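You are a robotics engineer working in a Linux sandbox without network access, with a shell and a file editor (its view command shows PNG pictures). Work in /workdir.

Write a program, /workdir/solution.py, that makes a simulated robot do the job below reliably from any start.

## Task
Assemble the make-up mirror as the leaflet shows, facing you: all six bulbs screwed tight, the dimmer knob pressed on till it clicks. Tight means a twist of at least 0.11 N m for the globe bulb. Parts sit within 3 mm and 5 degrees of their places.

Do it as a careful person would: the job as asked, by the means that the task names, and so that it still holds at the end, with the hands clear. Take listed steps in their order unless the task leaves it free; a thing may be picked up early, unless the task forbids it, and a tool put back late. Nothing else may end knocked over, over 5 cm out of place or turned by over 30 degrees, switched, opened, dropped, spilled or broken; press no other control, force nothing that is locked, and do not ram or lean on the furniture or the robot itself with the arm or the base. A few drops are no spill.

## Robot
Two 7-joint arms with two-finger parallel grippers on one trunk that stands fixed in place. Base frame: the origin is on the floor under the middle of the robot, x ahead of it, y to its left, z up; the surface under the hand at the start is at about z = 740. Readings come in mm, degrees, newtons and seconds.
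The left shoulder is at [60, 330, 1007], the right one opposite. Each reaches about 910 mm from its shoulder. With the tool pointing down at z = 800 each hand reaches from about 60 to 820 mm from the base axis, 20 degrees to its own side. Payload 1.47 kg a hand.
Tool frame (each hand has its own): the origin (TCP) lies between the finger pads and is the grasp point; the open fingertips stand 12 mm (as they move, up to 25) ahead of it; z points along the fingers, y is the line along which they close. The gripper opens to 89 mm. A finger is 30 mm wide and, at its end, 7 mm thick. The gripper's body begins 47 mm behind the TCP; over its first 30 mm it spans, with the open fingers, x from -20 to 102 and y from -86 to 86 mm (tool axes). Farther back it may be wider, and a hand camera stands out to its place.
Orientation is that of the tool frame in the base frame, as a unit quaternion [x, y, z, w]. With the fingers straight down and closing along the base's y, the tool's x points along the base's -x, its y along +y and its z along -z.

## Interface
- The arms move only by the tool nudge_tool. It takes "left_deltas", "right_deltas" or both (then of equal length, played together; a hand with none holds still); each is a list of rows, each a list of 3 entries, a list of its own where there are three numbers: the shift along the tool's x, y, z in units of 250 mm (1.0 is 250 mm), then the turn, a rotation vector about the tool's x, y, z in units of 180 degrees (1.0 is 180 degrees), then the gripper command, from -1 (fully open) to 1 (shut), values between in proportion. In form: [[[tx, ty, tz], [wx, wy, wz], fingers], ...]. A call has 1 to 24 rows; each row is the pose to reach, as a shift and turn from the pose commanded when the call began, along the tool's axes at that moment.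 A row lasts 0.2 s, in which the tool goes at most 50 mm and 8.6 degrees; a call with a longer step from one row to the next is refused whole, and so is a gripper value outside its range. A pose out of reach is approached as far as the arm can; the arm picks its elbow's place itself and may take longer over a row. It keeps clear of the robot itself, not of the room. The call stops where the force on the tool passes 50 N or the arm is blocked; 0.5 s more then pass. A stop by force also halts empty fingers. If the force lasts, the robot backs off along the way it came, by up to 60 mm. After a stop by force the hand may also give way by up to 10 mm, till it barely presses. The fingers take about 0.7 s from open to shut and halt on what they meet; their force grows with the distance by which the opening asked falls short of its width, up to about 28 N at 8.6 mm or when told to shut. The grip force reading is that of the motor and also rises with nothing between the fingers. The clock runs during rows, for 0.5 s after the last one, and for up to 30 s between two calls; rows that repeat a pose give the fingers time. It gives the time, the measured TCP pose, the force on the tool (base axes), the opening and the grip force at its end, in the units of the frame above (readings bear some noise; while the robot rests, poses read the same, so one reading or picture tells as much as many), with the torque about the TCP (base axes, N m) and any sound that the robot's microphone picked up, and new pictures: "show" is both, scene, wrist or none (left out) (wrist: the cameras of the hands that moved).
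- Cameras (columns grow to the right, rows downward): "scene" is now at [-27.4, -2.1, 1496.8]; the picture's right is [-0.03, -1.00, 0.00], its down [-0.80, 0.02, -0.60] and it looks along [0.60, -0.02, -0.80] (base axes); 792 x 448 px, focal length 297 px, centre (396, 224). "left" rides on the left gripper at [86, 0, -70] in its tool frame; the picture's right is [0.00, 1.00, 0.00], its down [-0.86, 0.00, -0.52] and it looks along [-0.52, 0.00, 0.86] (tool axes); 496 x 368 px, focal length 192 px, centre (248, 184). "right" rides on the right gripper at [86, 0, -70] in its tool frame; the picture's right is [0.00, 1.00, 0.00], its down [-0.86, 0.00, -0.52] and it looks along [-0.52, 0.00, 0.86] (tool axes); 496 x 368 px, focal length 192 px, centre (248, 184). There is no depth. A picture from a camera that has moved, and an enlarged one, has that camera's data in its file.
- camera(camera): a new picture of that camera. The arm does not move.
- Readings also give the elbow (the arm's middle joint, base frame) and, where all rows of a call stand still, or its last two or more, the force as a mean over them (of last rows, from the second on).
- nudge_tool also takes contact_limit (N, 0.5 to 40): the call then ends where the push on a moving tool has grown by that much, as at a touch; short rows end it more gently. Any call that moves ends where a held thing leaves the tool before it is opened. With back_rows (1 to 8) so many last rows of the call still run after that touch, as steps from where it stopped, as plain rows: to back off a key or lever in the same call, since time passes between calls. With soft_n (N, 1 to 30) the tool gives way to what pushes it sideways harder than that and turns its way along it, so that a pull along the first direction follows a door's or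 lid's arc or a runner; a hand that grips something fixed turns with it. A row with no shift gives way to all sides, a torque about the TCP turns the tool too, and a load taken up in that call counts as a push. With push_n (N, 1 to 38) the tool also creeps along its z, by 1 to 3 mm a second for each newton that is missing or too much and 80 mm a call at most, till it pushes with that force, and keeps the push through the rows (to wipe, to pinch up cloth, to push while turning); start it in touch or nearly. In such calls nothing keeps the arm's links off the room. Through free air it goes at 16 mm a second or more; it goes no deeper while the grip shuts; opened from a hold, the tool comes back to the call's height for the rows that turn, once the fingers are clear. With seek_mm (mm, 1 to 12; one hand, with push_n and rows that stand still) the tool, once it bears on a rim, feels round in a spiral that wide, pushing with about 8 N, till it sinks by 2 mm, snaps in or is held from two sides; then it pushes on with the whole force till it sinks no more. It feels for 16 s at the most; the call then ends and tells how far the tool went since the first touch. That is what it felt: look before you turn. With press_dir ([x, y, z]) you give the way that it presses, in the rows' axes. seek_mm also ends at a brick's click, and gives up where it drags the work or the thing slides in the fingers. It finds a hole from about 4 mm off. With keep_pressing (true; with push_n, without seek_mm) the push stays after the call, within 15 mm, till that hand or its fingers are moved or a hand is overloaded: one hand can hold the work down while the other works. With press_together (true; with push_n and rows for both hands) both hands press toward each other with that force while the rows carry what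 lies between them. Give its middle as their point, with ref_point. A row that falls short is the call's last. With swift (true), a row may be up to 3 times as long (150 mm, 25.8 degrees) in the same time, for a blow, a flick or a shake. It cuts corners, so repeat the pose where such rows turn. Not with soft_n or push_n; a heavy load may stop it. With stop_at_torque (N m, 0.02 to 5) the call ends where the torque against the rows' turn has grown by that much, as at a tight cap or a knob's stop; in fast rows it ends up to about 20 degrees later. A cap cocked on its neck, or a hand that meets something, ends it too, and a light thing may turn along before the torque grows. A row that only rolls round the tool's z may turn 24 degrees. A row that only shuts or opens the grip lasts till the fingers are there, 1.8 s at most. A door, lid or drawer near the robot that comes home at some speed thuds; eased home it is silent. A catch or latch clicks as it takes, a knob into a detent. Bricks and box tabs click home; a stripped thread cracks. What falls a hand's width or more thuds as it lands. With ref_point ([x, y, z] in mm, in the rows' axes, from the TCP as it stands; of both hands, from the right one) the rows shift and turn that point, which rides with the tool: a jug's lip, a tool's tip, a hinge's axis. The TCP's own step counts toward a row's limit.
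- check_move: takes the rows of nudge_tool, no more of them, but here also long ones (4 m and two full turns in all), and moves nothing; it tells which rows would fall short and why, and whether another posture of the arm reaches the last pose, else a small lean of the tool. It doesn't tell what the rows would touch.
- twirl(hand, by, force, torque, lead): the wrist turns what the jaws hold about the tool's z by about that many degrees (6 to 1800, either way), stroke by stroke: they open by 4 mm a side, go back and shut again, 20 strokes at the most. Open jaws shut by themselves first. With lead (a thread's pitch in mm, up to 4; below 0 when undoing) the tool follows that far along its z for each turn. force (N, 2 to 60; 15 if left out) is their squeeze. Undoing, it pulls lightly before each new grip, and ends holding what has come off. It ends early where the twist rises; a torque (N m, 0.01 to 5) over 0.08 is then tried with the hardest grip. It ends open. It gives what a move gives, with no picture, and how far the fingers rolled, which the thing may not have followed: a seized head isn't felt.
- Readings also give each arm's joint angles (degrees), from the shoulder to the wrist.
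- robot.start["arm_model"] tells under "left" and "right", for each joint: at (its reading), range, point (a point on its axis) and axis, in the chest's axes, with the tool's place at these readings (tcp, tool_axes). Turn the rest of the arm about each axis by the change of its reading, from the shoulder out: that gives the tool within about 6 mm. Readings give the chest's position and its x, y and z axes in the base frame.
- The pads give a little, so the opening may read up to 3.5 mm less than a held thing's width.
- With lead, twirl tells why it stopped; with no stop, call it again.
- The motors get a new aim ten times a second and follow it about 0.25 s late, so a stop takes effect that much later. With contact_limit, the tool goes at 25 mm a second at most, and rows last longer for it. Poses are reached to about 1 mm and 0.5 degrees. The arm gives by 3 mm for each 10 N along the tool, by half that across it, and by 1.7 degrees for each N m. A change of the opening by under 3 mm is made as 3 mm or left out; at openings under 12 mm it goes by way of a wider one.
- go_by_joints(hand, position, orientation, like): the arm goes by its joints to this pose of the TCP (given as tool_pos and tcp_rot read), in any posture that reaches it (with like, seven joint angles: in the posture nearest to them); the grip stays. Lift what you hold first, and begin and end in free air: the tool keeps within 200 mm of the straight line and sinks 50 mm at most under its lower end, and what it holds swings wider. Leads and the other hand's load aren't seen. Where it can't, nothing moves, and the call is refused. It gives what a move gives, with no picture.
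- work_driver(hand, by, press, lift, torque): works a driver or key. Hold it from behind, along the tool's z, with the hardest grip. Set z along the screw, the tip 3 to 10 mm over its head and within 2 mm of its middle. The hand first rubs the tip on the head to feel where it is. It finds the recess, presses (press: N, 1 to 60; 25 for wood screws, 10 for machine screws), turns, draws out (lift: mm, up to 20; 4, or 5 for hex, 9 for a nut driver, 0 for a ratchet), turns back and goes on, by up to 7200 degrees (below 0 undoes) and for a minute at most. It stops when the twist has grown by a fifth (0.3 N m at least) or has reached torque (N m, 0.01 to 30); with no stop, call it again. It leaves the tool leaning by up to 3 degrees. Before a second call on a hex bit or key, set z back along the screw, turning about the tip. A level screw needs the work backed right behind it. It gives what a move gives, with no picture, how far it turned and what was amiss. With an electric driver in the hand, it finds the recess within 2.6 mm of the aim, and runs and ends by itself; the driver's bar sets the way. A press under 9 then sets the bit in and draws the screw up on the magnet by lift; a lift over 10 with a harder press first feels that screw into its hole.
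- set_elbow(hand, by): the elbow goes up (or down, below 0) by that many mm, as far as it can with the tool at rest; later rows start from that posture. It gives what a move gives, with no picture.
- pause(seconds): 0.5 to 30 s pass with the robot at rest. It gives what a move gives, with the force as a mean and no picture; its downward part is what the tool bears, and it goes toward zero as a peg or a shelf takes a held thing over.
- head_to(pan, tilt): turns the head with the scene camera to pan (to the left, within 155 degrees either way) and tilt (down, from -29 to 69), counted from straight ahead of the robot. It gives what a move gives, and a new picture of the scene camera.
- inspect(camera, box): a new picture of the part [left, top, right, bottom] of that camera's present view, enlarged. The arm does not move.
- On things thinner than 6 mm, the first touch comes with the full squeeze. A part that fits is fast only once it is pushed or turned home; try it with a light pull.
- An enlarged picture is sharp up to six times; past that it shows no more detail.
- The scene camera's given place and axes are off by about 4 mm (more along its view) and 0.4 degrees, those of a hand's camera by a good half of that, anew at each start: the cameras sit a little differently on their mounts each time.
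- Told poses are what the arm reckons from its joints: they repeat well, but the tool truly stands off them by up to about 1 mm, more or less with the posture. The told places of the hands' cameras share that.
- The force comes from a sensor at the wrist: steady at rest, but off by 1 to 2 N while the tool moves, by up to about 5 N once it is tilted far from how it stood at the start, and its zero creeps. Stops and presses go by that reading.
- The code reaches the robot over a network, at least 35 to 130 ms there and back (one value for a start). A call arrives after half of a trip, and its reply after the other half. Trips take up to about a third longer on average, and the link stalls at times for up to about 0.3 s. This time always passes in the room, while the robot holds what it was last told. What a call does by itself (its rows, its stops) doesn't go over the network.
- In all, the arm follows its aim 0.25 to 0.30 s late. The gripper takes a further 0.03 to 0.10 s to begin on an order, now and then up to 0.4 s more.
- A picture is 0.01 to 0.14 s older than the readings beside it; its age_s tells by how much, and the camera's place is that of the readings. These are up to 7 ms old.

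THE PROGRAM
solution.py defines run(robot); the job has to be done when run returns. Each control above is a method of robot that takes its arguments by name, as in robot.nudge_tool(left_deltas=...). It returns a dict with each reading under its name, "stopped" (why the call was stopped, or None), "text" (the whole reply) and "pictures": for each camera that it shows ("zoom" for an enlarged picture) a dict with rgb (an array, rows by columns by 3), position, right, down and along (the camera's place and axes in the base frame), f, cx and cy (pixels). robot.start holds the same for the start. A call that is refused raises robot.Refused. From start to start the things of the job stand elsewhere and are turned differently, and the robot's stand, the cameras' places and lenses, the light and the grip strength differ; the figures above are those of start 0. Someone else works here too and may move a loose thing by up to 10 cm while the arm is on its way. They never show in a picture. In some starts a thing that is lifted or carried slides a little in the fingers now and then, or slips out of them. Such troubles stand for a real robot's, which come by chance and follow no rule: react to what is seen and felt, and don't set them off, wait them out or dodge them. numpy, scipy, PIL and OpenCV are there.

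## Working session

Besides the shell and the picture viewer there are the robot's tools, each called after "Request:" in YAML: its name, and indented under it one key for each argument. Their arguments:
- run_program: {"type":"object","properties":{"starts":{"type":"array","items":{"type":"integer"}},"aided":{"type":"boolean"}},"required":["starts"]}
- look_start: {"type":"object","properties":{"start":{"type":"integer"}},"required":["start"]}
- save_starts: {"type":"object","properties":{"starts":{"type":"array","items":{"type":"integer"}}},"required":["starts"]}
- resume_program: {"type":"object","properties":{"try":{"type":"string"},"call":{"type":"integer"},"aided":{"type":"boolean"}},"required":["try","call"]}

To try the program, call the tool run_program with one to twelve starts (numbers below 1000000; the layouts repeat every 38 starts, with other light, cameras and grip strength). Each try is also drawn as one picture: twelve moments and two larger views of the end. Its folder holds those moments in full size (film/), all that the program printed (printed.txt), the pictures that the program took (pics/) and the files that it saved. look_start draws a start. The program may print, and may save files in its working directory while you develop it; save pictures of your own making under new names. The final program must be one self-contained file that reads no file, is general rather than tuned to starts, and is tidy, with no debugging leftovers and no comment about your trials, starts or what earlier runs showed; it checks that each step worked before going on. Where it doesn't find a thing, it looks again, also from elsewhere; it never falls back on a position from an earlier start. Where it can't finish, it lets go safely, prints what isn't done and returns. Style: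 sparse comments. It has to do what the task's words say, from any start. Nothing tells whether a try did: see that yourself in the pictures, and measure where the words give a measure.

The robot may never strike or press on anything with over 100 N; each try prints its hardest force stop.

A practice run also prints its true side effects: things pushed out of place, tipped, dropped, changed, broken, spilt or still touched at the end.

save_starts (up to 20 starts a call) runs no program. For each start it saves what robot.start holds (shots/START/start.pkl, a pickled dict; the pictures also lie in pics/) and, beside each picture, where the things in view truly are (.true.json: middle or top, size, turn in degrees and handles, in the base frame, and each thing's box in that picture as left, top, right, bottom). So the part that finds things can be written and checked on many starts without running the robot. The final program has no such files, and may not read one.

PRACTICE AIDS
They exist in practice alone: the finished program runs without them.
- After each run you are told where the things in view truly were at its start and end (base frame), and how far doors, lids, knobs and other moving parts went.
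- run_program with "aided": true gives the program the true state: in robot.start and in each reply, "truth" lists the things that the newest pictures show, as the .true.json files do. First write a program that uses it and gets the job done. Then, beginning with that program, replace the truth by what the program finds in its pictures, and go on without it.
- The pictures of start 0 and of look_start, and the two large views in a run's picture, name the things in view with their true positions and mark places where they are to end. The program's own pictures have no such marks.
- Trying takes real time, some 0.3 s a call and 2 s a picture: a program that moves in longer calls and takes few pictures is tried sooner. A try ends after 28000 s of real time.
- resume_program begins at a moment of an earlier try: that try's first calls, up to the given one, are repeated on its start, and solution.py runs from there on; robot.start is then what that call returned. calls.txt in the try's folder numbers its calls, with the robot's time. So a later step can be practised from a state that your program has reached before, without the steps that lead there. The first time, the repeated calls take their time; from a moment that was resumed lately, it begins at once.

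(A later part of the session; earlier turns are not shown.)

```bash
cd /workdir && cat src/a_math.py src/b_arm.py
```

```text
"""Assembles the make-up mirror: foot, knob, dish, frame, then six bulbs."""
import cv2
import numpy as np
from scipy.spatial.transform import Rotation

X, Y, Z = np.eye(3)
TABLE = 740.0


class Trouble(Exception):
    """A step did not work out."""


class Cramped(Trouble):
    """There is no room or reach for a move."""


class Moved(Trouble):
    """A thing is not where it was seen."""


class Slipped(Trouble):
    """A held thing left the fingers."""


# ---------------------------------------------------------------- geometry

def norm(v):
    return np.linalg.norm(v, axis=-1)


def unit(v):
    v = np.asarray(v, float)
    return v / np.maximum(norm(v), 1e-9)[..., None]


def wrap(degrees, period=360):
    return (degrees + period / 2) % period - period / 2


def angle(a, b):
    return np.degrees(np.arccos(np.clip(unit(a) @ unit(b), -1, 1)))


def pose(position=(0, 0, 0), rotation=np.eye(3)):
    T = np.eye(4)
    T[:3, :3], T[:3, 3] = rotation, position
    return T


def shift(*v):
    return pose(np.ravel(v))


def turn(axis, degrees, about=(0, 0, 0)):
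    R = Rotation.from_rotvec(unit(axis) * np.radians(degrees)).as_matrix()
    return pose(about - R @ about, R)


def twist(v):
    """Pose from a shift in mm and a rotation vector in degrees."""
    return pose(v[:3], Rotation.from_rotvec(v[3:], degrees=True).as_matrix())


def pointing(position, z, x):
    z = unit(z)
    x = unit(x - z * (x @ z))
    return pose(position, np.column_stack([x, np.cross(z, x), z]))


def flat(x, y, z, yaw):
    return shift(x, y, z) @ turn(Z, yaw)


def heading(degrees):
    return turn(Z, degrees)[:3, 0]


def yaw_of(T):
    return np.degrees(np.arctan2(T[1, 0], T[0, 0]))


def inv(T):
    return np.linalg.inv(T)


def apply(T, points):
    return np.asarray(points, float) @ T[:3, :3].T + T[:3, 3]


def rotvec(R):
    return Rotation.from_matrix(R[..., :3, :3]).as_rotvec(degrees=True)


def rolled(A, B):
    """How far B is rolled on from A about their z."""
    return (yaw_of(inv(A) @ B) + 20) % 360 - 20


def between(poses, step, swing):
    """Poses along straight lines through the given ones, without the first."""
    out = []
    for A, B in zip(poses, poses[1:]):
        w, d = rotvec(inv(A) @ B), B[:3, 3] - A[:3, 3]
        n = int(np.ceil(max(norm(d) / step, norm(w) / swing, 1e-3)))
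        out += [shift(d * s) @ A @ twist(np.r_[0, 0, 0, w * s]) for s in np.arange(1, n + 1) / n]
    return out


# ---------------------------------------------------------------- the room and the arms

PARKED = np.radians([-8, -42, 0, 130, 0, 92, 0])


def tip_depth(width):
    return np.interp(width, [0, 18, 48, 70, 89], [24, 25, 23, 18.5, 12])


def hand_balls(width):
    """Spheres (x, y, z, radius) in the tool frame that stand for the hand."""
    tip, half = tip_depth(width), width / 2
    knuckle = np.array([np.interp(width, [18, 48, 89], v) for v in ([50, 62, 76], [-46, -54, -68])])
    root = np.array([half + 12, tip - 48])
    finger = [(x, half + 3.5, tip - 3.5, 3.6) for x in (-12, -4, 4, 12)]
    finger += [(x, half + 6.5, tip - back, 6.6) for x in (-9.5, 0, 9.5) for back in (15, 27, 39)]
    finger += [(0, *(root + (knuckle - root) * s), 12) for s in (0, .5, 1)]
    finger += [(0, 50, -80, 14), (4, 28, -71, 25), (4, 24, -105, 30)]
    body = [(4, 0, -71, 25), (0, 0, -135, 42), (90, 0, -80, 21), (60, 0, -100, 20), (-42, 0, -100, 20)]
    return np.array(finger + [(x, -y, z, r) for x, y, z, r in finger] + body)


def as_balls(shape):
    rows = []
    for T, half, rounding in shape:
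        half = (half[0], *half)[-3:]
        r = min(half)
        ticks = [np.linspace(r - h, h - r, 1 + int(np.ceil((h - r) / 14))) for h in half]
        rows += [(*p, r + rounding) for p in apply(T, np.stack(np.meshgrid(*ticks), -1).reshape(-1, 3))]
    return np.array(rows)


class Room:
    """Named obstacles, each a list of (pose, half sizes, rounding): boxes or, with two sizes, cylinders."""

    def __init__(self, things):
        self.things = things

    def clearance(self, centres, radii, skip=(), extra=()):
        """The smallest gap between each set of spheres and the obstacles."""
        gap = np.full(centres.shape[:-2], 200.0)
        points = centres.reshape(-1, 3).astype('f4')
        if not len(points):
            return gap
        low, high = points.min(0) - 150, points.max(0) + 150
        boxes = [b for name, bs in self.things.items() if name not in skip for b in bs]
        for T, half, radius in boxes + list(extra):
            span = np.abs(T[:3, :3]) @ (half[0], *half)[-3:] + radius
            if np.any(T[:3, 3] + span < low) or np.any(T[:3, 3] - span > high):
                continue
            B = inv(T).astype('f4')
            d = np.abs(B[:3, :3] @ points.T + B[:3, 3:])
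            d = (d if len(half) == 3 else np.stack([np.hypot(d[0], d[1]), d[2]])) - np.array(half, 'f4')[:, None]
            d = np.sqrt((np.maximum(d, 0) ** 2).sum(0)) + np.minimum(d.max(0), 0)
            gap = np.minimum(gap, (d.reshape(centres.shape[:-1]) - radii).min(-1) - radius)
        return gap

    def hand_clearance(self, poses, balls, skip=()):
        poses = np.asarray(poses)
        centres = balls[:, :3] @ np.swapaxes(poses[..., :3, :3], -1, -2) + poses[..., None, :3, 3]
        return self.clearance(centres, balls[:, 3], skip)


class Chain:
    """Kinematics of one arm, for many postures at once."""

    RADII = np.array([70, 62, 60, 58, 58, 58, 55, 50, 48, 46, 46, 46, 45, 44, 42])

    def __init__(self, model, chest):
        self.zero, self.limits = np.radians(model['at']), np.radians(model['range'])
        self.points = apply(chest, model['point'])
        self.axes = unit(model['axis']) @ chest[:3, :3].T
        self.tool = chest @ pose(model['tcp'], Rotation.from_matrix(np.array(model['tool_axes']).T).as_matrix())
        self.skew = np.array([np.cross(np.eye(3), a) for a in self.axes])
        self.skew2 = self.skew @ self.skew

    def forward(self, q):
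        n = len(q)
        R, t = np.tile(np.eye(3), (n, 1, 1)), np.zeros((n, 3))
        points, axes = np.empty((n, 7, 3)), np.empty((n, 7, 3))
        sin, cos = np.sin(q - self.zero)[..., None, None], np.cos(q - self.zero)[..., None, None]
        for i in range(7):
            points[:, i], axes[:, i] = R @ self.points[i] + t, R @ self.axes[i]
            R = R @ (np.eye(3) + sin[:, i] * self.skew[i] + (1 - cos[:, i]) * self.skew2[i])
            t = points[:, i] - R @ self.points[i]
        T = np.zeros((n, 4, 4))
        T[:, :3, :3], T[:, :3, 3], T[:, 3, 3] = R, t, 1
        return T @ self.tool, points, axes

    def step(self, q, goal, damping=1e-5):
        T, points, axes = self.forward(q)
        J = np.concatenate([np.cross(axes, T[:, None, :3, 3] - points) / 1000, axes], 2)
        E = goal[..., :3, :3] @ T[:, :3, :3].transpose(0, 2, 1)
        w = (E[:, [2, 0, 1], [1, 2, 0]] - E[:, [1, 2, 0], [2, 0, 1]]) / 2
        w = unit(w) * np.arctan2(norm(w), (np.trace(E, axis1=1, axis2=2) - 1) / 2)[:, None]
        e = np.c_[(goal[..., :3, 3] - T[:, :3, 3]) / 1000, w]
        dq = (J @ np.linalg.solve(J.transpose(0, 2, 1) @ J + damping * np.eye(6), e[..., None]))[..., 0]
        dq /= np.maximum(1, np.abs(dq).max(1, keepdims=True) / .5)
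        return q + dq, norm(e * [1000, 1000, 1000, 100, 100, 100])

    def margin(self, q):
        room = np.degrees(np.minimum(q - self.limits[:, 0], self.limits[:, 1] - q))
        room[..., 3] = np.minimum(room[..., 3], np.degrees(q[..., 3]) - 28)
        return room.min(-1)

    def solve(self, goal, seeds):
        q = seeds
        for i in range(24):
            q, error = self.step(q, goal, 1e-3 if i < 14 else 1e-6)
        q = wrap(q, 2 * np.pi)
        return q[(error < .2) & (self.margin(q) > 0)]

    def follow(self, q, poses):
        """Postures that the arm passes along these poses, and the worst miss."""
        path, worst = [q], np.zeros(len(q))
        for T in poses:
            for _ in range(3):
                q, error = self.step(q, T)
            path.append(q)
            worst = np.maximum(worst, error)
        return np.stack(path, 1), worst

    def links(self, q):
        """Tool poses and the centres of spheres that stand for the arm."""
        T, p, a = self.forward(q.reshape(-1, 7))
        shoulder, upper, elbow, wrist, flange, z = p[:, 1], p[:, 2], p[:, 3], p[:, 4], p[:, 6], T[:, :3, 2]
        fore = a[:, 4] * np.sign(((elbow - wrist) * a[:, 4]).sum(1))[:, None]
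        centres = np.stack([shoulder, shoulder * .67 + upper * .33, shoulder * .33 + upper * .67,
                            upper * .5 + elbow * .5, elbow + 45 * a[:, 3], elbow - 45 * a[:, 3],
                            wrist + 280 * fore, wrist + 200 * fore, wrist + 120 * fore, wrist + 50 * fore,
                            wrist + 40 * a[:, 5], wrist - 40 * a[:, 5],
                            flange - 105 * z, flange - 65 * z, flange - 25 * z], 1)
        return T.reshape(*q.shape[:-1], 4, 4), centres.reshape(*q.shape[:-1], -1, 3)


class Arm:
    """One arm with its hand and camera."""

    def __init__(self, job, side):
        self.job, self.side, self.room = job, side, job.room
        self.sign = 1 if side == 'left' else -1
        start = job.robot.start
        self.chain = Chain(start['arm_model'][side], pose(start['chest position'], np.array(start['chest axes']).T))
        self.width = self.reading('opening')
        self.held, self.grasp, self.source = None, np.eye(4), None
        self.bias = np.zeros(3)
        self.bias = start['pictures'][side]['position'] - apply(self.pose, (86, 0, -70))
        self.camera = Camera(job, side, lambda: self.pose)
        self.other = None

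    def reading(self, name):
        return np.array(self.job.state[f'{self.side}_{name}'], float)

    @property
    def pose(self):
        return pose(self.reading('tool_pos') + self.bias, Rotation.from_quat(self.reading('tcp_rot')).as_matrix())

    @property
    def joints(self):
        return np.radians(self.reading('joint angles'))

    @property
    def opening(self):
        return float(self.reading('opening'))

    @property
    def twist(self):
        return self.reading('torque') @ self.pose[:3, 2]

    @property
    def parked(self):
        return np.abs(self.joints - PARKED).max() < .3

    def balls(self, width=None):
        width = max(self.width, self.opening) if width is None else width
        if not self.held:
            return hand_balls(width)
        load = as_balls(SHAPES[self.held.split()[0]])
        return np.vstack([hand_balls(width), np.c_[apply(inv(self.grasp), load[:, :3]), load[:, 3]]])

    @property
    def load(self):
        """The pose of the held thing."""
        return self.pose @ inv(self.grasp)

    def strain(self, poses):
        """A rough cost for poses near the end of the arm's reach."""
        poses = np.asarray(poses)
        stretch = norm(poses[..., :3, 3] - 269 * poses[..., :3, 2] - self.chain.points[1])
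        return np.where(stretch > 725, np.inf, (np.maximum(0, stretch - 620) + np.maximum(0, 300 - stretch)) / 25)

    def as_obstacle(self):
        T, centres = self.chain.links(self.joints)
        hand = [(T @ shift(0, 0, -70), (20, 70, 45), 15), (T @ shift(70, 0, -85), (15, 0, 0), 22),
                (T @ shift(0, 0, -5), (10, self.opening / 2 + 8, 22), 7)]
        return [(shift(c), (0, 0, 0), r) for c, r in zip(centres, Chain.RADII)] + hand

    def gaps(self, q, skip=(), width=None):
        """Clearance of the arm's links and of the hand in these postures."""
        T, centres = self.chain.links(q)
        balls, other = self.balls(width), self.other.as_obstacle()
        hand = balls[:, :3] @ np.swapaxes(T[..., :3, :3], -1, -2) + T[..., None, :3, 3]
        base = [(shift(*self.chain.points[0, :2], 850), (0, 0, 160), 75)]
        arm = np.minimum(self.room.clearance(centres[..., 1:, :], Chain.RADII[1:], (), other),
                         self.room.clearance(centres[..., 8:, :], Chain.RADII[8:], self.room.things, base))
        return arm, self.room.clearance(hand, balls[:, 3], skip, other + base)

    # -- plain moves

    def rows(self, steps, **options):
        fingers = float(np.clip(1 - 2 * self.width / 89, -1, 1))
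        rows = [[(S[:3, 3] / 250).tolist(), (rotvec(S) / 180).tolist(), fingers] for S in steps]
        stopped = self.job.call('nudge_tool', **{f'{self.side}_deltas': rows}, **options)['stopped']
        if stopped and 'left the tool' in stopped:
            raise Slipped('a thing slipped out of the fingers')
        return stopped

    def move(self, *poses, step=45, swing=8, settle=0, width=None, **options):
        """Goes along straight lines; tells whether a touch stopped it."""
        self.width = self.width if width is None else width
        path = between([self.pose, *poses], step, swing)
        path += path[-1:] * settle
        while path:
            back = inv(self.pose)
            if self.rows([back @ T for T in path[:24]], **options):
                if not options:
                    raise Trouble('the arm was stopped')
                return True
            if 'out of reach' in self.job.state['text']:
                raise Trouble('a pose was out of reach')
            path = path[24:]
        return False

    def roll(self, degrees, advance=0., pace=22, axis=np.eye(4), **options):
        """Rolls the hand about the z of a pose in its own frame; tells whether something stopped it."""
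        n = max(1, int(np.ceil(abs(degrees) / pace)))
        step = axis @ shift(0, 0, advance / n) @ turn(Z, degrees / n) @ inv(axis)
        for count in map(len, np.array_split(range(n), -(-n // 23))):
            if self.rows([np.linalg.matrix_power(step, min(i + 1, count)) for i in range(count + 1)], **options):
                return True
        return False

    def press(self, way, force, rows=2, **options):
        self.rows([np.eye(4)] * rows, push_n=force, press_dir=(way @ self.pose[:3, :3]).tolist(), **options)

    def insert(self, goal, way, short, force=5, step=2):
        """Carries the held thing to a pose, feeling for the hole if it stops short; tells how far short it ends."""
        def left():
            return (goal - self.load)[:3, 3] @ way

        self.move(goal @ self.grasp, step=step, settle=1, contact_limit=2.5)
        for seek in (False, True):
            if seek and left() > short:
                self.press(way, force, seek_mm=4)
            before = np.inf
            while short < left() < before - 1.5:
                before = left()
                self.press(way, force, 4)
        return left()

    def grip(self, width):
        self.width = width
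        self.rows([np.eye(4)])
        return self.opening

    # -- planned moves

    def rate(self, paths, misses, skip, width):
        """A cost in seconds for how cramped each joint path is."""
        cost = np.full(len(paths), np.inf)
        margin = self.chain.margin(paths).min(1)
        pace = np.degrees(np.abs(np.diff(paths, axis=1)).max((1, 2), initial=0))
        ok = (misses < .5) & (margin > 3) & (pace < 25)
        if ok.any():
            arm, hand = self.gaps(paths[ok], skip, width)
            arm = arm.min(1)
            flipped = np.maximum(0, np.abs(paths[ok, -1, 4]) - 1.7) + np.maximum(0, .3 - paths[ok, -1, 5])
            flipped += 3 * np.maximum(0, paths[ok, :, 3].max(1) - 2.6)
            cost[ok] = (np.maximum(0, 18 - margin[ok]) ** 2 * .04 + np.maximum(0, 60 - arm) ** 2 * .004
                        + np.maximum(0, pace[ok] - 10) * .4 + 2.5 * flipped
                        + np.where((arm < 13) | (hand[:, 0] < 2), np.inf, 0))
        return cost

    def postures(self, poses, skip=(), width=None, count=48):
        """Postures at the first pose from which the arm can follow the rest, with costs."""
        rng = np.random.default_rng(count + self.job.setbacks)
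        seeds = np.radians(rng.uniform([-110, -50, -150, 40, -170, -60, -170], [110, 90, 150, 150, 170, 150, 170], (count, 7)))
        seeds[:count // 4] = self.joints + rng.normal(0, .3, (count // 4, 7))
        q = self.chain.solve(poses[0], seeds)
        if not len(q):
            return q, np.zeros(0)
        cost = self.rate(*self.chain.follow(q, between(poses, 30, 8)), skip, width)
        return q[np.isfinite(cost)], cost[np.isfinite(cost)]

    def passable(self, a, b, skip):
        """Whether going by the joints from postures a to b stays well clear."""
        s = np.linspace(0, 1, int(np.clip(np.abs(b - a).max() / .12, 8, 30)))
        paths = a[:, None] + (b - a)[:, None] * s[:, None]
        p = self.chain.forward(paths.reshape(-1, 7))[0][:, :3, 3].reshape(len(a), -1, 3)
        line = p[:, :1] + (p[:, -1:] - p[:, :1]) * s[:, None]
        ok = (norm(p - line).max(1) < 170) & (p[..., 2].min(1) > p[:, [0, -1], 2].min(1) - 35)
        if ok.any():
            gone = norm(np.diff(p[ok], axis=1, prepend=p[ok, :1])).cumsum(1) / 4
            clear = np.ones(ok.sum(), bool)
            for gap in self.gaps(paths[ok], skip):
                need = np.minimum(30, np.minimum(gap[:, :1] + gone, gap[:, -1:] + gone[:, -1:] - gone) - 4)
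                clear &= (gap >= need).all(1)
            ok[ok] = clear
        return ok

    def route(self, goals, costs, skip=()):
        """Grows two trees of free moves till they meet: gives the cost, the goal's index and the postures to go by."""
        def seconds(a, b):
            return 1 + np.degrees(np.abs(a - b).max(-1)) / 50

        rng = np.random.default_rng(1 + self.job.setbacks)
        trees, tried = ([(0, 0, [self.joints])], [(c, i, [q]) for i, (c, q) in enumerate(zip(costs, goals))]), set()
        for _ in range(9):
            tips = [np.array([way[-1] for _, _, way in tree]) for tree in trees]
            total = np.add.outer(*[[c for c, _, _ in tree] for tree in trees]) + seconds(tips[0][:, None], tips[1])
            pairs = [p for p in zip(*np.unravel_index(np.argsort(total, None), total.shape)) if p not in tried][:60]
            tried.update(pairs)
            for a, b in (np.transpose(pairs[n:n + 12]) for n in range(0, len(pairs), 12)):
                for k in np.flatnonzero(self.passable(tips[0][a], tips[1][b], skip)):
                    return total[a[k], b[k]], trees[1][b[k]][1], trees[0][a[k]][2][1:] + trees[1][b[k]][2][::-1]
            for tree, own, others in zip(trees, tips, tips[::-1]):
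                parents, aims = rng.integers(len(own), size=150), others[rng.integers(len(others), size=150)]
                q = own[parents] + (aims - own[parents]) * rng.uniform(0, .6, (150, 1))
                q += rng.normal(0, 1, q.shape) * rng.choice([.12, .25, .5], (150, 1))
                gap = np.where(self.chain.margin(q) > 6, np.minimum(*self.gaps(q, skip)), 0)
                keep = np.flatnonzero(gap > 45)[:40]
                for k in keep[self.passable(own[parents[keep]], q[keep], skip)][:16] if len(keep) else ():
                    cost, index, way = tree[parents[k]]
                    tree.append((cost + seconds(way[-1], q[k]), index, way + [q[k]]))
        return np.inf, 0, None

    def straight(self, poses, skip, width):
        """The cost of going on to these poses along straight lines from where the arm is."""
        lead = between([self.pose, poses[0]], 30, 8)
        path, miss = self.chain.follow(self.joints[None], lead + between(poses, 30, 8))
        gap = self.gaps(path[0, :len(lead) + 1], skip)[1]
        if gap.min() < min(20, gap[0] - 3, gap[-1] - 3):
            return np.inf
        return self.rate(path[:, 1:], miss, skip, width)[0] + .17 * len(lead)

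    def plan(self, options, skip=(), width=None, enough=3):
        """Picks among (cost, poses): gives the index and the postures to go by, none for straight lines."""
        order = sorted((i for i, o in enumerate(options) if np.isfinite(o[0])), key=lambda i: options[i][0])
        order = order[:30] + order[30::1 + len(order) // 50]
        for count in (48, 200):
            goals, choice, usable = [], (np.inf, 0, []), 0
            for i in order:
                base, poses = options[i]
                if usable >= enough and base > min(choice[0], *(g[0] + 2 for g in goals)) - 1 or usable >= 4 * enough:
                    break
                q, cost = self.postures(poses, skip, width, count)
                if len(q):
                    cost, far = base + cost, np.degrees(np.abs(q - self.joints).max(1)) / 50
                    goals += [(cost[k], i, q[k], far[k]) for k in np.argsort(cost + far)[:4]]
                    choice, usable = min(choice, (base + self.straight(poses, skip, width), i, [])), usable + 1
            goals = sorted((g for g in goals if g[0] + g[3] + 1 < choice[0]), key=lambda g: g[0] + g[3])[:8]
            if goals:
                cost, k, way = self.route([g[2] for g in goals], [g[0] for g in goals], skip)
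                choice = (cost, goals[k][1], way) if cost < choice[0] else choice
            if np.isfinite(choice[0]):
                return choice[1:]
        raise Cramped(f'the {self.side} arm finds no way there')

    def reach(self, options, skip=(), width=None, step=45):
        """Goes to the first pose of the best option and gives that option's index."""
        index, way = self.plan(options, skip, width)
        self.go(way)
        if not way or width not in (None, self.width):
            self.move(options[index][1][0], step=step, width=width, settle=1)
        return index

    def go(self, way, halvings=3):
        for q in way:
            T = self.chain.forward(q[None])[0][0]
            try:
                stopped = self.job.call('go_by_joints', hand=self.side, position=T[:3, 3].tolist(),
                                        orientation=Rotation.from_matrix(T[:3, :3]).as_quat().tolist(),
                                        like=np.degrees(q).tolist())['stopped']
            except self.job.robot.Refused as refusal:
                if not halvings:
                    raise Trouble(f'a move was refused: {refusal}')
                stopped = self.go([(self.joints + q) / 2, q], halvings - 1)
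            if stopped:
                raise (Slipped if 'left the tool' in stopped else Trouble)(stopped)

    def park(self):
        """Draws the arm back beside the table, out of the scene camera's view."""
        if not self.parked:
            way = self.route([PARKED], [0])[2]
            if way is None:
                raise Trouble(f'the {self.side} arm finds no way back')
            self.go(way)

    def travel(self, *poses, **options):
        self.reach([(0, poses)], **options)
```

```bash
cd /workdir && cat src/f_bench.py src/g_job.py
```

```text
# ---------------------------------------------------------------- the bench

ROUND = {'knob': (knob_outline, np.add(GOLD, (.4, 0, 0)), 13, 18), 'dish': (dish_outline, PINK, 28, 26)}


def leaning(point, tilt, toward, roll):
    """A pose at a point whose z points down, leaning toward a heading."""
    return shift(point) @ turn(Z, toward) @ turn(Y, 180 - tilt) @ turn(Z, roll)


class Bench:
    """The robot at its table: what stands where, and the ways to look, take and put."""

    def __init__(self, robot):
        self.robot, self.state = robot, robot.start
        self.room = Room({'mast': [(shift(-80, 0, 1100), (90, 70, 500), 0)],
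                          'table': [(shift(0, 0, TABLE - 500), (2000, 2000, 500), 0)]})
        self.left, self.right = self.arms = Arm(self, 'left'), Arm(self, 'right')
        self.left.other, self.right.other = self.right, self.left
        self.scene = self.table = None
        self.places, self.fitted, self.seen = {}, set(), set()
        self.count = self.setbacks = self.in_a_row = self.snaps = 0

    def call(self, name, **arguments):
        self.state = {**self.state, **getattr(self.robot, name)(**arguments)}
        self.snaps += 'heard: snap' in self.state['text']
        return self.state

    def note(self, name, T):
        self.places[name] = T
        self.room.things[name] = [(T @ S, half, r) for S, half, r in SHAPES[name.split()[0]]]
        for part in self.fitted & set(SEATS) if name == 'foot' else ():
            self.note(part, T @ SEATS[part])

    def add(self, kind, T):
        self.count += 1
        self.note(f'{kind} {self.count}', T)
        return f'{kind} {self.count}'

    def forget(self, *names):
        for name in names:
            self.places.pop(name, None)
            self.room.things.pop(name, None)

    def loose(self, kind):
        return [name for name in self.places if name.startswith(kind) and name not in self.fitted]

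    def missing(self, kind):
        return sum(name.startswith(kind) for name in self.places) < (6 if kind == 'bulb' else 1)

    def spot(self, name):
        return self.places[name][:3, 3]

    @property
    def bearer(self):
        """The arm that holds the frame, if any."""
        return next((arm for arm in self.arms if arm.held == 'frame'), None)

    def arms_by(self, point):
        return self.arms if point[1] > self.table[1] else self.arms[::-1]

    def free(self, point, *names):
        """Whether a point lies over the table and not over the large things."""
        areas = {'frame': (shift(0, 0, 0), (96, 118)), 'foot': (shift(0, 0, 0), (98, 55)), 'leaflet': (shift(300, 0, 0), (305, 240))}
        return (abs(point[1] - self.table[1]) < TABLE_HALF - 15 and point[0] > self.table[0] - 40 and
                not any(within(self.places[n] @ S, half, point) for n, (S, half) in areas.items()
                        if n in self.places and n not in names and self.places[n][2, 2] > .9))

    def screened(self, picture, point):
        """Whether the dish or the standing frame, which mirrors things, lies on the way from the camera to a point."""
        way = point + (picture.pose[:3, 3] - point) * np.linspace(0, 1, 150)[:, None]
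        screens = [('dish', (0, 0, -13), (18, 18, 18))] + [('frame', (0, 0, 30), (100, 122, 45))] * ('frame' in self.fitted)
        return any((np.abs(apply(inv(self.places[name]), way) - middle) < half).all(1).any()
                   for name, middle, half in screens if name in self.places)

    def floor(self, point):
        on_board = any(within(self.places[name], (110, 75), point) for name in self.loose('board'))
        return BOARD_TOP if on_board else TABLE

    # -- the scene camera

    def find_walls(self):
        self.call('head_to', pan=0, tilt=52)
        self.scene = Camera(self, 'scene', lambda: np.eye(4))
        self.table = find_table(Picture(self.scene.lens, self.scene))
        x, y = self.table[:2]
        self.room.things['walls'] = [(shift(0, y - TABLE_HALF - 485, 1000), (2000, 500, 2000), 0),
                                     (shift(x + TABLE_DEPTH + 470, 0, 1000), (500, 2000, 2000), 0),
                                     (shift(x + 660, y + TABLE_HALF + 485, 1000), (500, 500, 2000), 0)]

    def survey(self):
        """Draws both arms back and notes everything that isn't fitted yet."""
        for arm in self.arms:
            arm.park()
        centre, reach = self.table + (330, 0, 0), 700
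        picture = self.scene.overview([self.table + (x, y, 0) for x in (-30, 680) for y in (-570, 570)])
        if 'leaflet' not in self.places:
            self.room.things['cloth'] = find_cloth(picture, centre, reach)
            score, T = find_leaflet(picture, centre, 400)
            if score > .6:
                self.note('leaflet', T)
        if 'frame' not in self.fitted and not self.bearer:
            self.note_frame(picture, centre, reach)
        self.note_foot(picture, centre, reach)
        self.note_boards(picture, centre, reach)
        if 'dish' in self.fitted and 'foot' in self.places and match(picture, dish_outline, [self.places['dish']], 4)[0] < .25:
            self.fitted.remove('dish')
        for name in ROUND:
            if name not in self.fitted and not self.note_round(name, picture, centre, reach):
                self.forget(name)
        self.note_globes(picture, centre, reach)

    def note_frame(self, picture, centre, reach):
        score, T = find_frame(picture, centre, reach)
        for name in ('frame', 'rest') if score > .5 else ():
            self.note(name, T)
        if score <= .5:
            self.forget('frame')

    def note_foot(self, picture, centre, reach):
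        """Finds the foot, unless it still stands where it was put."""
        if 'foot' in self.fitted or 'frame' in self.fitted:
            share, T = fit_foot(picture, self.places['foot'])
            if share > .4 and norm(T[:3, 3] - self.spot('foot')) < 4:
                return
        if 'frame' in self.fitted:
            score, T = match(picture, foot_outline, [self.places['foot'] @ turn(Z, a) for a in range(-30, 31, 3)], 120, 4)
            share, T = fit_foot(picture, T)
            return self.note('foot', T) if share > .4 else None
        self.fitted.discard('foot')
        score, T = find_foot(picture, centre, reach, lambda p: self.free(p, 'foot'))
        self.note('foot', T) if score > .5 else self.forget('foot')

    def note_boards(self, picture, centre, reach):
        rest = self.places.get('rest', shift(0, 0, 0)) @ shift(0, -35, 0)
        for _, T in find_boards(picture, centre, reach, lambda p: self.free(p) and not within(rest, (105, 165), p)):
            known = [name for name in self.loose('board') if norm(self.spot(name) - T[:3, 3]) < 150]
            if known:
                self.move_board(known[0], T @ turn(Z, 180 * (T[:3, 0] @ self.places[known[0]][:3, 0] < 0)))
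            elif len(self.loose('board')) < 2:
                self.add('board', T)
                for mouth in holders_on(picture, T):
                    self.add('holder', shift(mouth))

    def holders_of(self, board):
        """A board's holders, with their places on it."""
        T = self.places[board]
        return {name: apply(inv(T), self.spot(name)) for name in self.loose('holder') if within(T, (110, 75), self.spot(name))}

    def move_board(self, board, T):
        for name, mouth in self.holders_of(board).items():
            self.note(name, shift(apply(T, mouth)))
        self.note(board, T)

    def note_round(self, name, picture, centre, reach):
        outline, kind, radius, height = ROUND[name]
        score, T = find_round(picture, outline, kind, radius, BOARD_TOP + height, centre, reach, self.free)
        if score < .6:
            return False
        T = shift(picture.on_plane(picture.project(T[:3, 3]), (self.floor(T[:3, 3]) + height) * Z))
        self.note(name, settle(picture, outline, T, 0)[1])
        return True

    def note_globes(self, picture, centre, reach):
        """Notes the bulbs in view, and keeps those that may be hidden while any are missing."""
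        known = [self.places[name] for name in self.loose('bulb')]
        self.forget(*self.loose('bulb'))
        for score, T in find_globes(picture, centre, reach, self.free):
            point = T[:3, 3]
            if self.screened(picture, point) or score < .75 and fit_globe(self.scene.look(point, 30), point)[0] < .5:
                continue
            standing = picture.on_plane(picture.project(point), (BOARD_TOP + BULB_TIP) * Z)
            if all(norm((standing - self.spot(h))[:2]) > 12 for h in self.loose('holder')):
                standing = picture.on_plane(picture.project(point), (self.floor(point) + GLOBE) * Z)
            self.add('bulb', bulb_at(standing, -Z))
        for T in known:
            if self.missing('bulb') and all(norm(self.spot(name) - T[:3, 3]) > 35 for name in self.loose('bulb')):
                self.add('bulb', T)

    # -- the hand cameras

    def calibrate(self, arm):
        """Finds how a hand's camera sits, from three views of the frame with the wrist rolled."""
        F = self.places['frame']
        middle = apply(F, 25 * Z)
        toward = yaw_of(pointing(middle, Z, middle - arm.chain.points[1]))
        views = [(tilt / 10, [leaning(middle, tilt, toward, roll + sense * d) @ shift(0, 0, -215) for d in (0, 100, 200)])
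                 for tilt in (0, 15, 30) for roll in range(0, 360, 60) for sense in (1, -1)]
        views = [(cost + arm.strain(poses[0]), poses) for cost, poses in views]
        pictures = []
        first, second, _ = views[arm.reach(views)][1]
        for _ in range(3):
            if pictures:
                arm.roll(rotvec(inv(first) @ second)[2])
            pictures.append(arm.camera.look(apply(F, SOCKETS), 35))
        score, F = find_frame(pictures[0], middle, 110)
        arm.camera.mount = np.zeros(6)
        share = 0
        if score > .4:
            share, F = fit(pictures, frame_outline, F, (8, 8, .3, .1, .1, 2), 8, mount=(2.5, 2.5, 5, .25, .25, .25))
        if share < .65:
            arm.camera.mount = np.zeros(6)
            raise Trouble(f'the {arm.side} camera does not see the frame well')
        self.note('frame', F)

    def hover(self, arm, point, distance=250, away=None):
        """Brings the hand's camera over a point."""
        toward = yaw_of(pointing(point, Z, point - arm.chain.points[1])) if away is None else away
        views = [(tilt / 12, leaning(point, tilt, toward, roll) @ shift(0, 0, -distance) @ inv(arm.camera.offset))
                 for tilt in ((0, 15, 30) if away is None else (20, 30)) for roll in range(0, 360, 30)]
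        arm.reach([(cost + arm.strain(T), [T]) for cost, T in views], width=89)

    def look_round(self, arm, point, away=None, reach=125):
        """Looks down on a point and notes anew the loose things near it."""
        self.hover(arm, point, away=away)
        picture = arm.camera.look(point, reach + 25)
        for name in self.loose('board'):
            if norm(self.spot(name) - point) < reach + 110:
                self.check_board(name, picture)
        for name in ROUND:
            if name in self.loose(name) and norm(self.spot(name) - point) < reach:
                self.note_round(name, picture, self.spot(name), 110)
        known = {name: self.places[name] for name in self.loose('bulb')}
        self.forget(*[name for name, T in known.items() if norm((T[:3, 3] - point)[:2]) < reach - 30])
        for score, T in find_globes(picture, point, reach, self.free):
            share, centre = fit_globe(picture, T[:3, 3])
            if share < .5 or not -6 < centre[2] - TABLE - GLOBE < 60 or self.screened(picture, centre):
                continue
            close = arm.camera.look(centre, 48)
            centre = fit_globe(close, centre)[1]
            T = bulb_at(centre, -Z)
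            if not self.holder_under(centre):
                T = fit_bulb(close, bulb_at(centre, bulb_axis([(close, centre)])[1]))[1]
            same = [name for name, K in known.items() if norm(K[:3, 3] - centre) < 30]
            name = same[0] if same else self.add('bulb', T)
            self.note(name, T)
            if angle(close.eye(T), Z) < 135 or self.holder_under(centre):
                self.seen.add(name)
        return picture

    def check_board(self, name, picture):
        """Follows a board, with its holders, to where a picture shows it."""
        mouths = self.holders_of(name).values()

        def outline(eye):
            return np.vstack([board_outline(eye)] + [holder_outline(eye - m) + np.r_[m, np.zeros(9)] for m in mouths])

        score, T = match(picture, outline, [self.places[name] @ turn(Z, a) for a in range(-3, 4)], 10)
        if score > .25:
            self.move_board(name, settle(picture, outline, T)[1])

    def holder_under(self, centre):
        near = [h for h in self.loose('holder') if norm(self.spot(h) + (BULB_TIP - 13) * Z - centre) < 13]
        return near[0] if near else None

    # -- taking and putting

    def roomy(self, poses, width, skip=(), up=(14, 30, 50)):
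        """The least gap that the hand keeps on its ways to each of these poses: along its z, and from above."""
        poses = np.asarray(poses)
        lanes = [poses @ shift(0, 0, -back) for back in (0, 12, 25, 45, 70)] + [shift(0, 0, z) @ poses for z in up]
        gaps = np.full(len(poses), 200.)
        for lane in lanes:
            gaps[gaps > 0] = np.minimum(gaps[gaps > 0], self.room.hand_clearance(lane[gaps > 0], hand_balls(width), skip))
        return gaps

    def hidden(self, arm, poses, name):
        """Whether something stands between a thing and the hand's camera in each of these poses."""
        eyes = (poses @ arm.camera.offset)[:, :3, 3]
        sights = self.spot(name) + (eyes - self.spot(name))[:, None] * np.linspace(.1, .6, 9)[:, None]
        return self.room.clearance(sights, 0, (name, 'table', *self.loose('board'), *self.loose('holder'), *self.fitted & set(SEATS))) < 9

    def take(self, arm, name, grasps, size, refit, view=48, square=False):
        """Grips a thing by the best of (cost, grasp in its own frame, poses it is to pass); gives that one's index."""
        width, T = size + 11, self.places[name]
        poses = T @ np.array([grasp[1] for grasp in grasps])
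        gaps, blind = self.roomy(poses, width), self.hidden(arm, poses @ shift(0, 0, -70), name)
        costs = arm.strain(poses) + np.where(gaps > .5, np.maximum(0, 4 - gaps), np.inf) + 5 * blind
        index = arm.reach([(c + cost, [P @ shift(0, 0, -70), P] + [S @ G for S in then or [shift(0, 0, 55) @ T]])
                           for c, P, (cost, G, then) in zip(costs, poses, grasps)], width=width)
        share, found = refit(arm.camera.look(T[:3, 3], view), T)
        if blind[index] and share < .6:
            found = T
        elif share < .45 or norm(found[:3, 3] - T[:3, 3]) > 14:
            self.seen.discard(name)
            raise Moved(f'the {name.split()[0]} is not where it was')
        self.note(name, found)
        moved = found @ inv(T)
        P = (moved if square else shift(found[:3, 3] - T[:3, 3]) @ turn(Z, rotvec(moved)[2], T[:3, 3])) @ poses[index]
        arm.move(P @ shift(0, 0, -32))
        if arm.move(P, step=5, settle=1, contact_limit=5):
            raise Trouble(f'the fingers met something by the {name.split()[0]}')
        if abs(arm.grip(0) - size + 1.5) > 4:
            arm.grip(width)
            raise Trouble(f'the fingers missed the {name.split()[0]}')
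        arm.held, arm.grasp, arm.source = name, inv(found) @ arm.pose, found
        self.forget(name)
        return index

    def lift(self, arm):
        """Lifts the held thing, at first slanting away from what overhangs it."""
        def way(aside):
            return [shift(aside + up * Z) @ arm.pose for up in (13, 55)]

        def gap(aside):
            return min(0, self.room.hand_clearance(between([arm.pose, *way(aside)], 5, 8)[1:], arm.balls()).min())

        asides = [0 * Z] + [14 * spoke for spoke in spokes(8) if not self.holder_under(arm.load[:3, 3])]
        arm.move(*way(max(asides, key=lambda aside: gap(aside) - norm(aside) / 7)), step=20, settle=1)

    def check_hold(self, arm, size, refit):
        """Looks how the held thing sits in the fingers."""
        share, T = refit(arm.camera.look(arm.load[:3, 3], size / 2 + 28), arm.load)
        if abs(arm.opening - size + 1.5) > 5:
            raise Slipped(f'the {arm.held.split()[0]} left the fingers')
        if share > .45:
            arm.grasp = inv(T) @ arm.pose
        if share > .7 and arm.held.startswith('bulb'):
            self.centre(arm)

    def centre(self, arm):
        """Trims the camera's mount by a held globe, which lies midway between the fingers."""
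        off = .7 * np.clip(inv(arm.grasp)[1, 3], -1, 1)
        arm.camera.mount = arm.camera.mount + off * np.array([-1.62, 0, 0, 0, .31, 0])
        arm.grasp = arm.grasp @ shift(0, off, 0)

    def release(self, arm, width, back=65):
        name, T = arm.held, arm.load
        arm.grip(width)
        arm.held = None
        self.note(name, T)
        arm.move(arm.pose @ shift(0, 0, -back), step=25)


# ---------------------------------------------------------------- the job

# How far ahead of the TCP a globe's centre is held: from the side, and end on.
SIDE_DEPTHS, END_DEPTH = (14, 17, 19.5), 8
# How steeply the hand comes at the lying frame's edge.
PITCH = 35
# How far a globe's centre stands out from the socket's mouth.
LOOSE, TIGHT = 37.8, 29.5
# The thread's lead in mm a degree, the degrees for which it surely runs free, and the twist to reach in N m.
LEAD, FREE_TURNS, TWIST = 2.25 / 360, 760, .19


def top_grasp(depth, side, over=0, lean=0):
    """A grasp of the frame's top edge."""
    return turn(X, lean, np.array([0, 120, -9.])) @ pointing((0, 144 - depth, over), -Y, side * X)


def lit(k):
    """The name of the bulb in a socket."""
    return f'bulb in socket {k}'


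def facing(T, out, roll):
    """A pose on a thing's z axis that points back at it."""
    return T @ pointing(out * Z, -Z, Y) @ turn(Z, roll)


class Job(Bench):

    def __init__(self, robot):
        super().__init__(robot)
        self.calibrated, self.raised, self.stand = False, None, None
        self.turned, self.tight, self.laid = {}, set(), set()

    def prepare(self):
        self.find_walls()
        self.survey()
        for arm in self.arms:
            if 'frame' not in self.places:
                self.search('frame')
            self.calibrate(arm)
            arm.park()
        F = self.places['frame']
        picture = self.scene.look(apply(F, SOCKETS), 35)
        fit([picture], frame_outline, F, (.3, .3, .3, .05, .05, .1), 12, mount=(4, 4, 8, .4, .4, .4))
        self.forget('leaflet', 'rest')
        self.calibrated = True
        self.survey()
        self.sweep('bulb')

    # -- bulbs into the holders

    def lying(self):
        return [name for name in self.loose('bulb') if not self.holder_under(self.spot(name))]

    def stand_bulbs(self, chosen):
        """Stands the chosen bulbs in the holders, where the hand can take them end on."""
        waiting, arm = set(), None
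        for _ in range(16):
            names = [name for name in chosen() if name not in waiting]
            if not names:
                return
            name = min(names, key=lambda n: (self.arms_by(self.spot(n))[0] is not arm, n not in self.seen, self.spot(n)[0]))
            arm = self.arms_by(self.spot(name))[0]
            arm.other.park()
            point = self.spot(name)
            try:
                for away in (None, 90 * arm.sign, 180):
                    if name in self.places and name not in self.seen:
                        self.look_round(arm, point, away)
                if name in chosen():
                    self.stand_bulb(arm, name)
                    waiting = set()
            except Moved:
                continue
            except Cramped:
                if arm.held:
                    raise
                waiting.add(name)

    def crowding(self, point, *parts):
        """Whether a bulb here would hinder the taking of a part that is still loose."""
        for name in set(parts or SEATS) & set(self.places) - self.fitted:
            if name in ROUND and norm((self.spot(name) - point)[:2]) < ROUND[name][2] + 48:
                return True
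            if name == 'frame':
                globe = Room({'globe': [(shift(point), (0, 0, 0), GLOBE)]})
                if all(globe.hand_clearance(between(way[:3], 15, 8), hand_balls(48)).min() < 5 for way in self.frame_ways()):
                    return True
        return False

    def in_the_way(self, *parts):
        """The bulbs that hinder the taking of these parts, or that lie by the place of the foot."""
        return [name for name in self.loose('bulb') if self.crowding(self.spot(name), *parts) or
                (not parts or 'foot' in parts) and name in self.lying() and
                any(within(T, (150, 105), self.spot(name)) for T in (self.places.get('foot', self.stand), self.stand))]

    def bulb_places(self, arm, name, hinders):
        """(cost, pose) of a bulb stood in a free holder or, once, laid on a free spot."""
        places = []
        for holder in self.loose('holder'):
            T = bulb_at(self.spot(holder) + (BULB_TIP - 13) * Z, -Z)
            across = self.arms_by(T[:3, 3])[0] is not arm
            gap = self.room.hand_clearance([T, shift(-20 * Z) @ T], as_balls(SHAPES['bulb']), (name, holder, 'table', *self.loose('board')))
            if gap.min() > 0 and not self.crowding(T[:3, 3]) and (self.in_a_row > 1 or not across):
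                places += [(30 * across, T @ turn(Z, roll)) for roll in range(0, 360, 30)]
        spots = np.array([self.table + (x, arm.sign * y, 0) for x in range(90, 400, 30) for y in range(210, 500, 30)])
        gaps = self.room.clearance(spots[:, None] + 10 * Z, 0, (name, 'table')) * [not self.crowding(p + GLOBE * Z) for p in spots]
        i = np.argmax(np.minimum(gaps, 90) - .05 * norm(spots - (450, 330 * arm.sign, TABLE)))
        if gaps[i] > 55 and name not in self.laid and (places or hinders):
            places += [(25, leaning(spots[i] + (GLOBE + .5) * Z, 69, toward, roll)) for toward in (-45, 0, 45) for roll in range(0, 360, 30)]
        return places

    def place_costs(self, arm, name, places, grasps):
        poses = np.array([T for _, T in places])[None] @ np.array(grasps)[:, None]
        cost = np.array([c for c, _ in places]) + arm.strain(poses)
        ok = np.isfinite(cost) & (poses[..., 2, 2] < -.2) & (np.abs(poses[..., 2, 1]) < .55)
        gaps = np.full(cost.shape, -1.)
        gaps[ok] = self.roomy(poses[ok], 51, (name,))
        return cost + np.where(gaps > 1.5, np.maximum(0, 5 - gaps), np.inf)

    def stand_bulb(self, arm, name):
        B, places = self.places[name], self.bulb_places(arm, name, name in self.in_the_way())
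        base = yaw_of(pointing(B[:3, 3], Z, B[:3, 2] + 1e-6 * X))
        poses = np.array([leaning(B[:3, 3], tilt, base + toward, roll - toward) @ shift(0, 0, -depth) for depth in SIDE_DEPTHS
                          for tilt in (0, 15, 30, 42, 54) for toward in ((0, 30, -30, 60, -60, 90, -90, 180) if tilt else (0,))
                          for roll in (*range(-45, 46, 15), *range(135, 226, 15))]).reshape(len(SIDE_DEPTHS), -1, 4, 4)
        clear = self.roomy(poses.reshape(-1, 4, 4), 51).reshape(len(poses), -1) > .5
        grasps = inv(B) @ poses[clear & (clear.cumsum(0) == 1) & np.isfinite(arm.strain(poses))]
        grasps = grasps[np.abs(grasps[:, 2, 1]) < .72]
        if not len(grasps) or not places:
            raise Cramped('a bulb is hemmed in')
        axis = grasps[:, 2, :3]
        costs = self.place_costs(arm, name, places, grasps).min(1) + norm(grasps[:, :3, 3])
        costs += np.interp(np.abs(axis[:, 1]), (0, .52, .72), (0, 4, 25)) + 5 * (axis[:, 0] < 0) - 3 * axis[:, 2]
        self.take(arm, name, [(c, G, None) for c, G in zip(costs, grasps)], 2 * GLOBE, fit_bulb)
        self.lift(arm)
        self.check_hold(arm, 2 * GLOBE, fit_carried)
        costs = self.place_costs(arm, name, places, [arm.grasp])[0]
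        ways = [(c, [shift(0, 0, 60) @ P, P, P @ shift(0, 0, -65)]) for c, (_, T) in zip(costs, places) for P in [T @ arm.grasp]]
        T = places[arm.reach(ways)][1]
        holder = self.holder_under(T[:3, 3])
        self.check_hold(arm, 2 * GLOBE, fit_carried)
        arm.move(shift(0, 0, 17) @ T @ arm.grasp, step=20, settle=1)
        if not holder:
            arm.move(T @ arm.grasp, step=2, settle=1, contact_limit=2.5)
        elif arm.insert(T, -Z, 6) > 5:
            raise Trouble('a bulb does not go into its holder')
        self.release(arm, 51)
        self.note(name, T)
        if not holder:
            self.seen.discard(name)
            self.laid.add(name)
```

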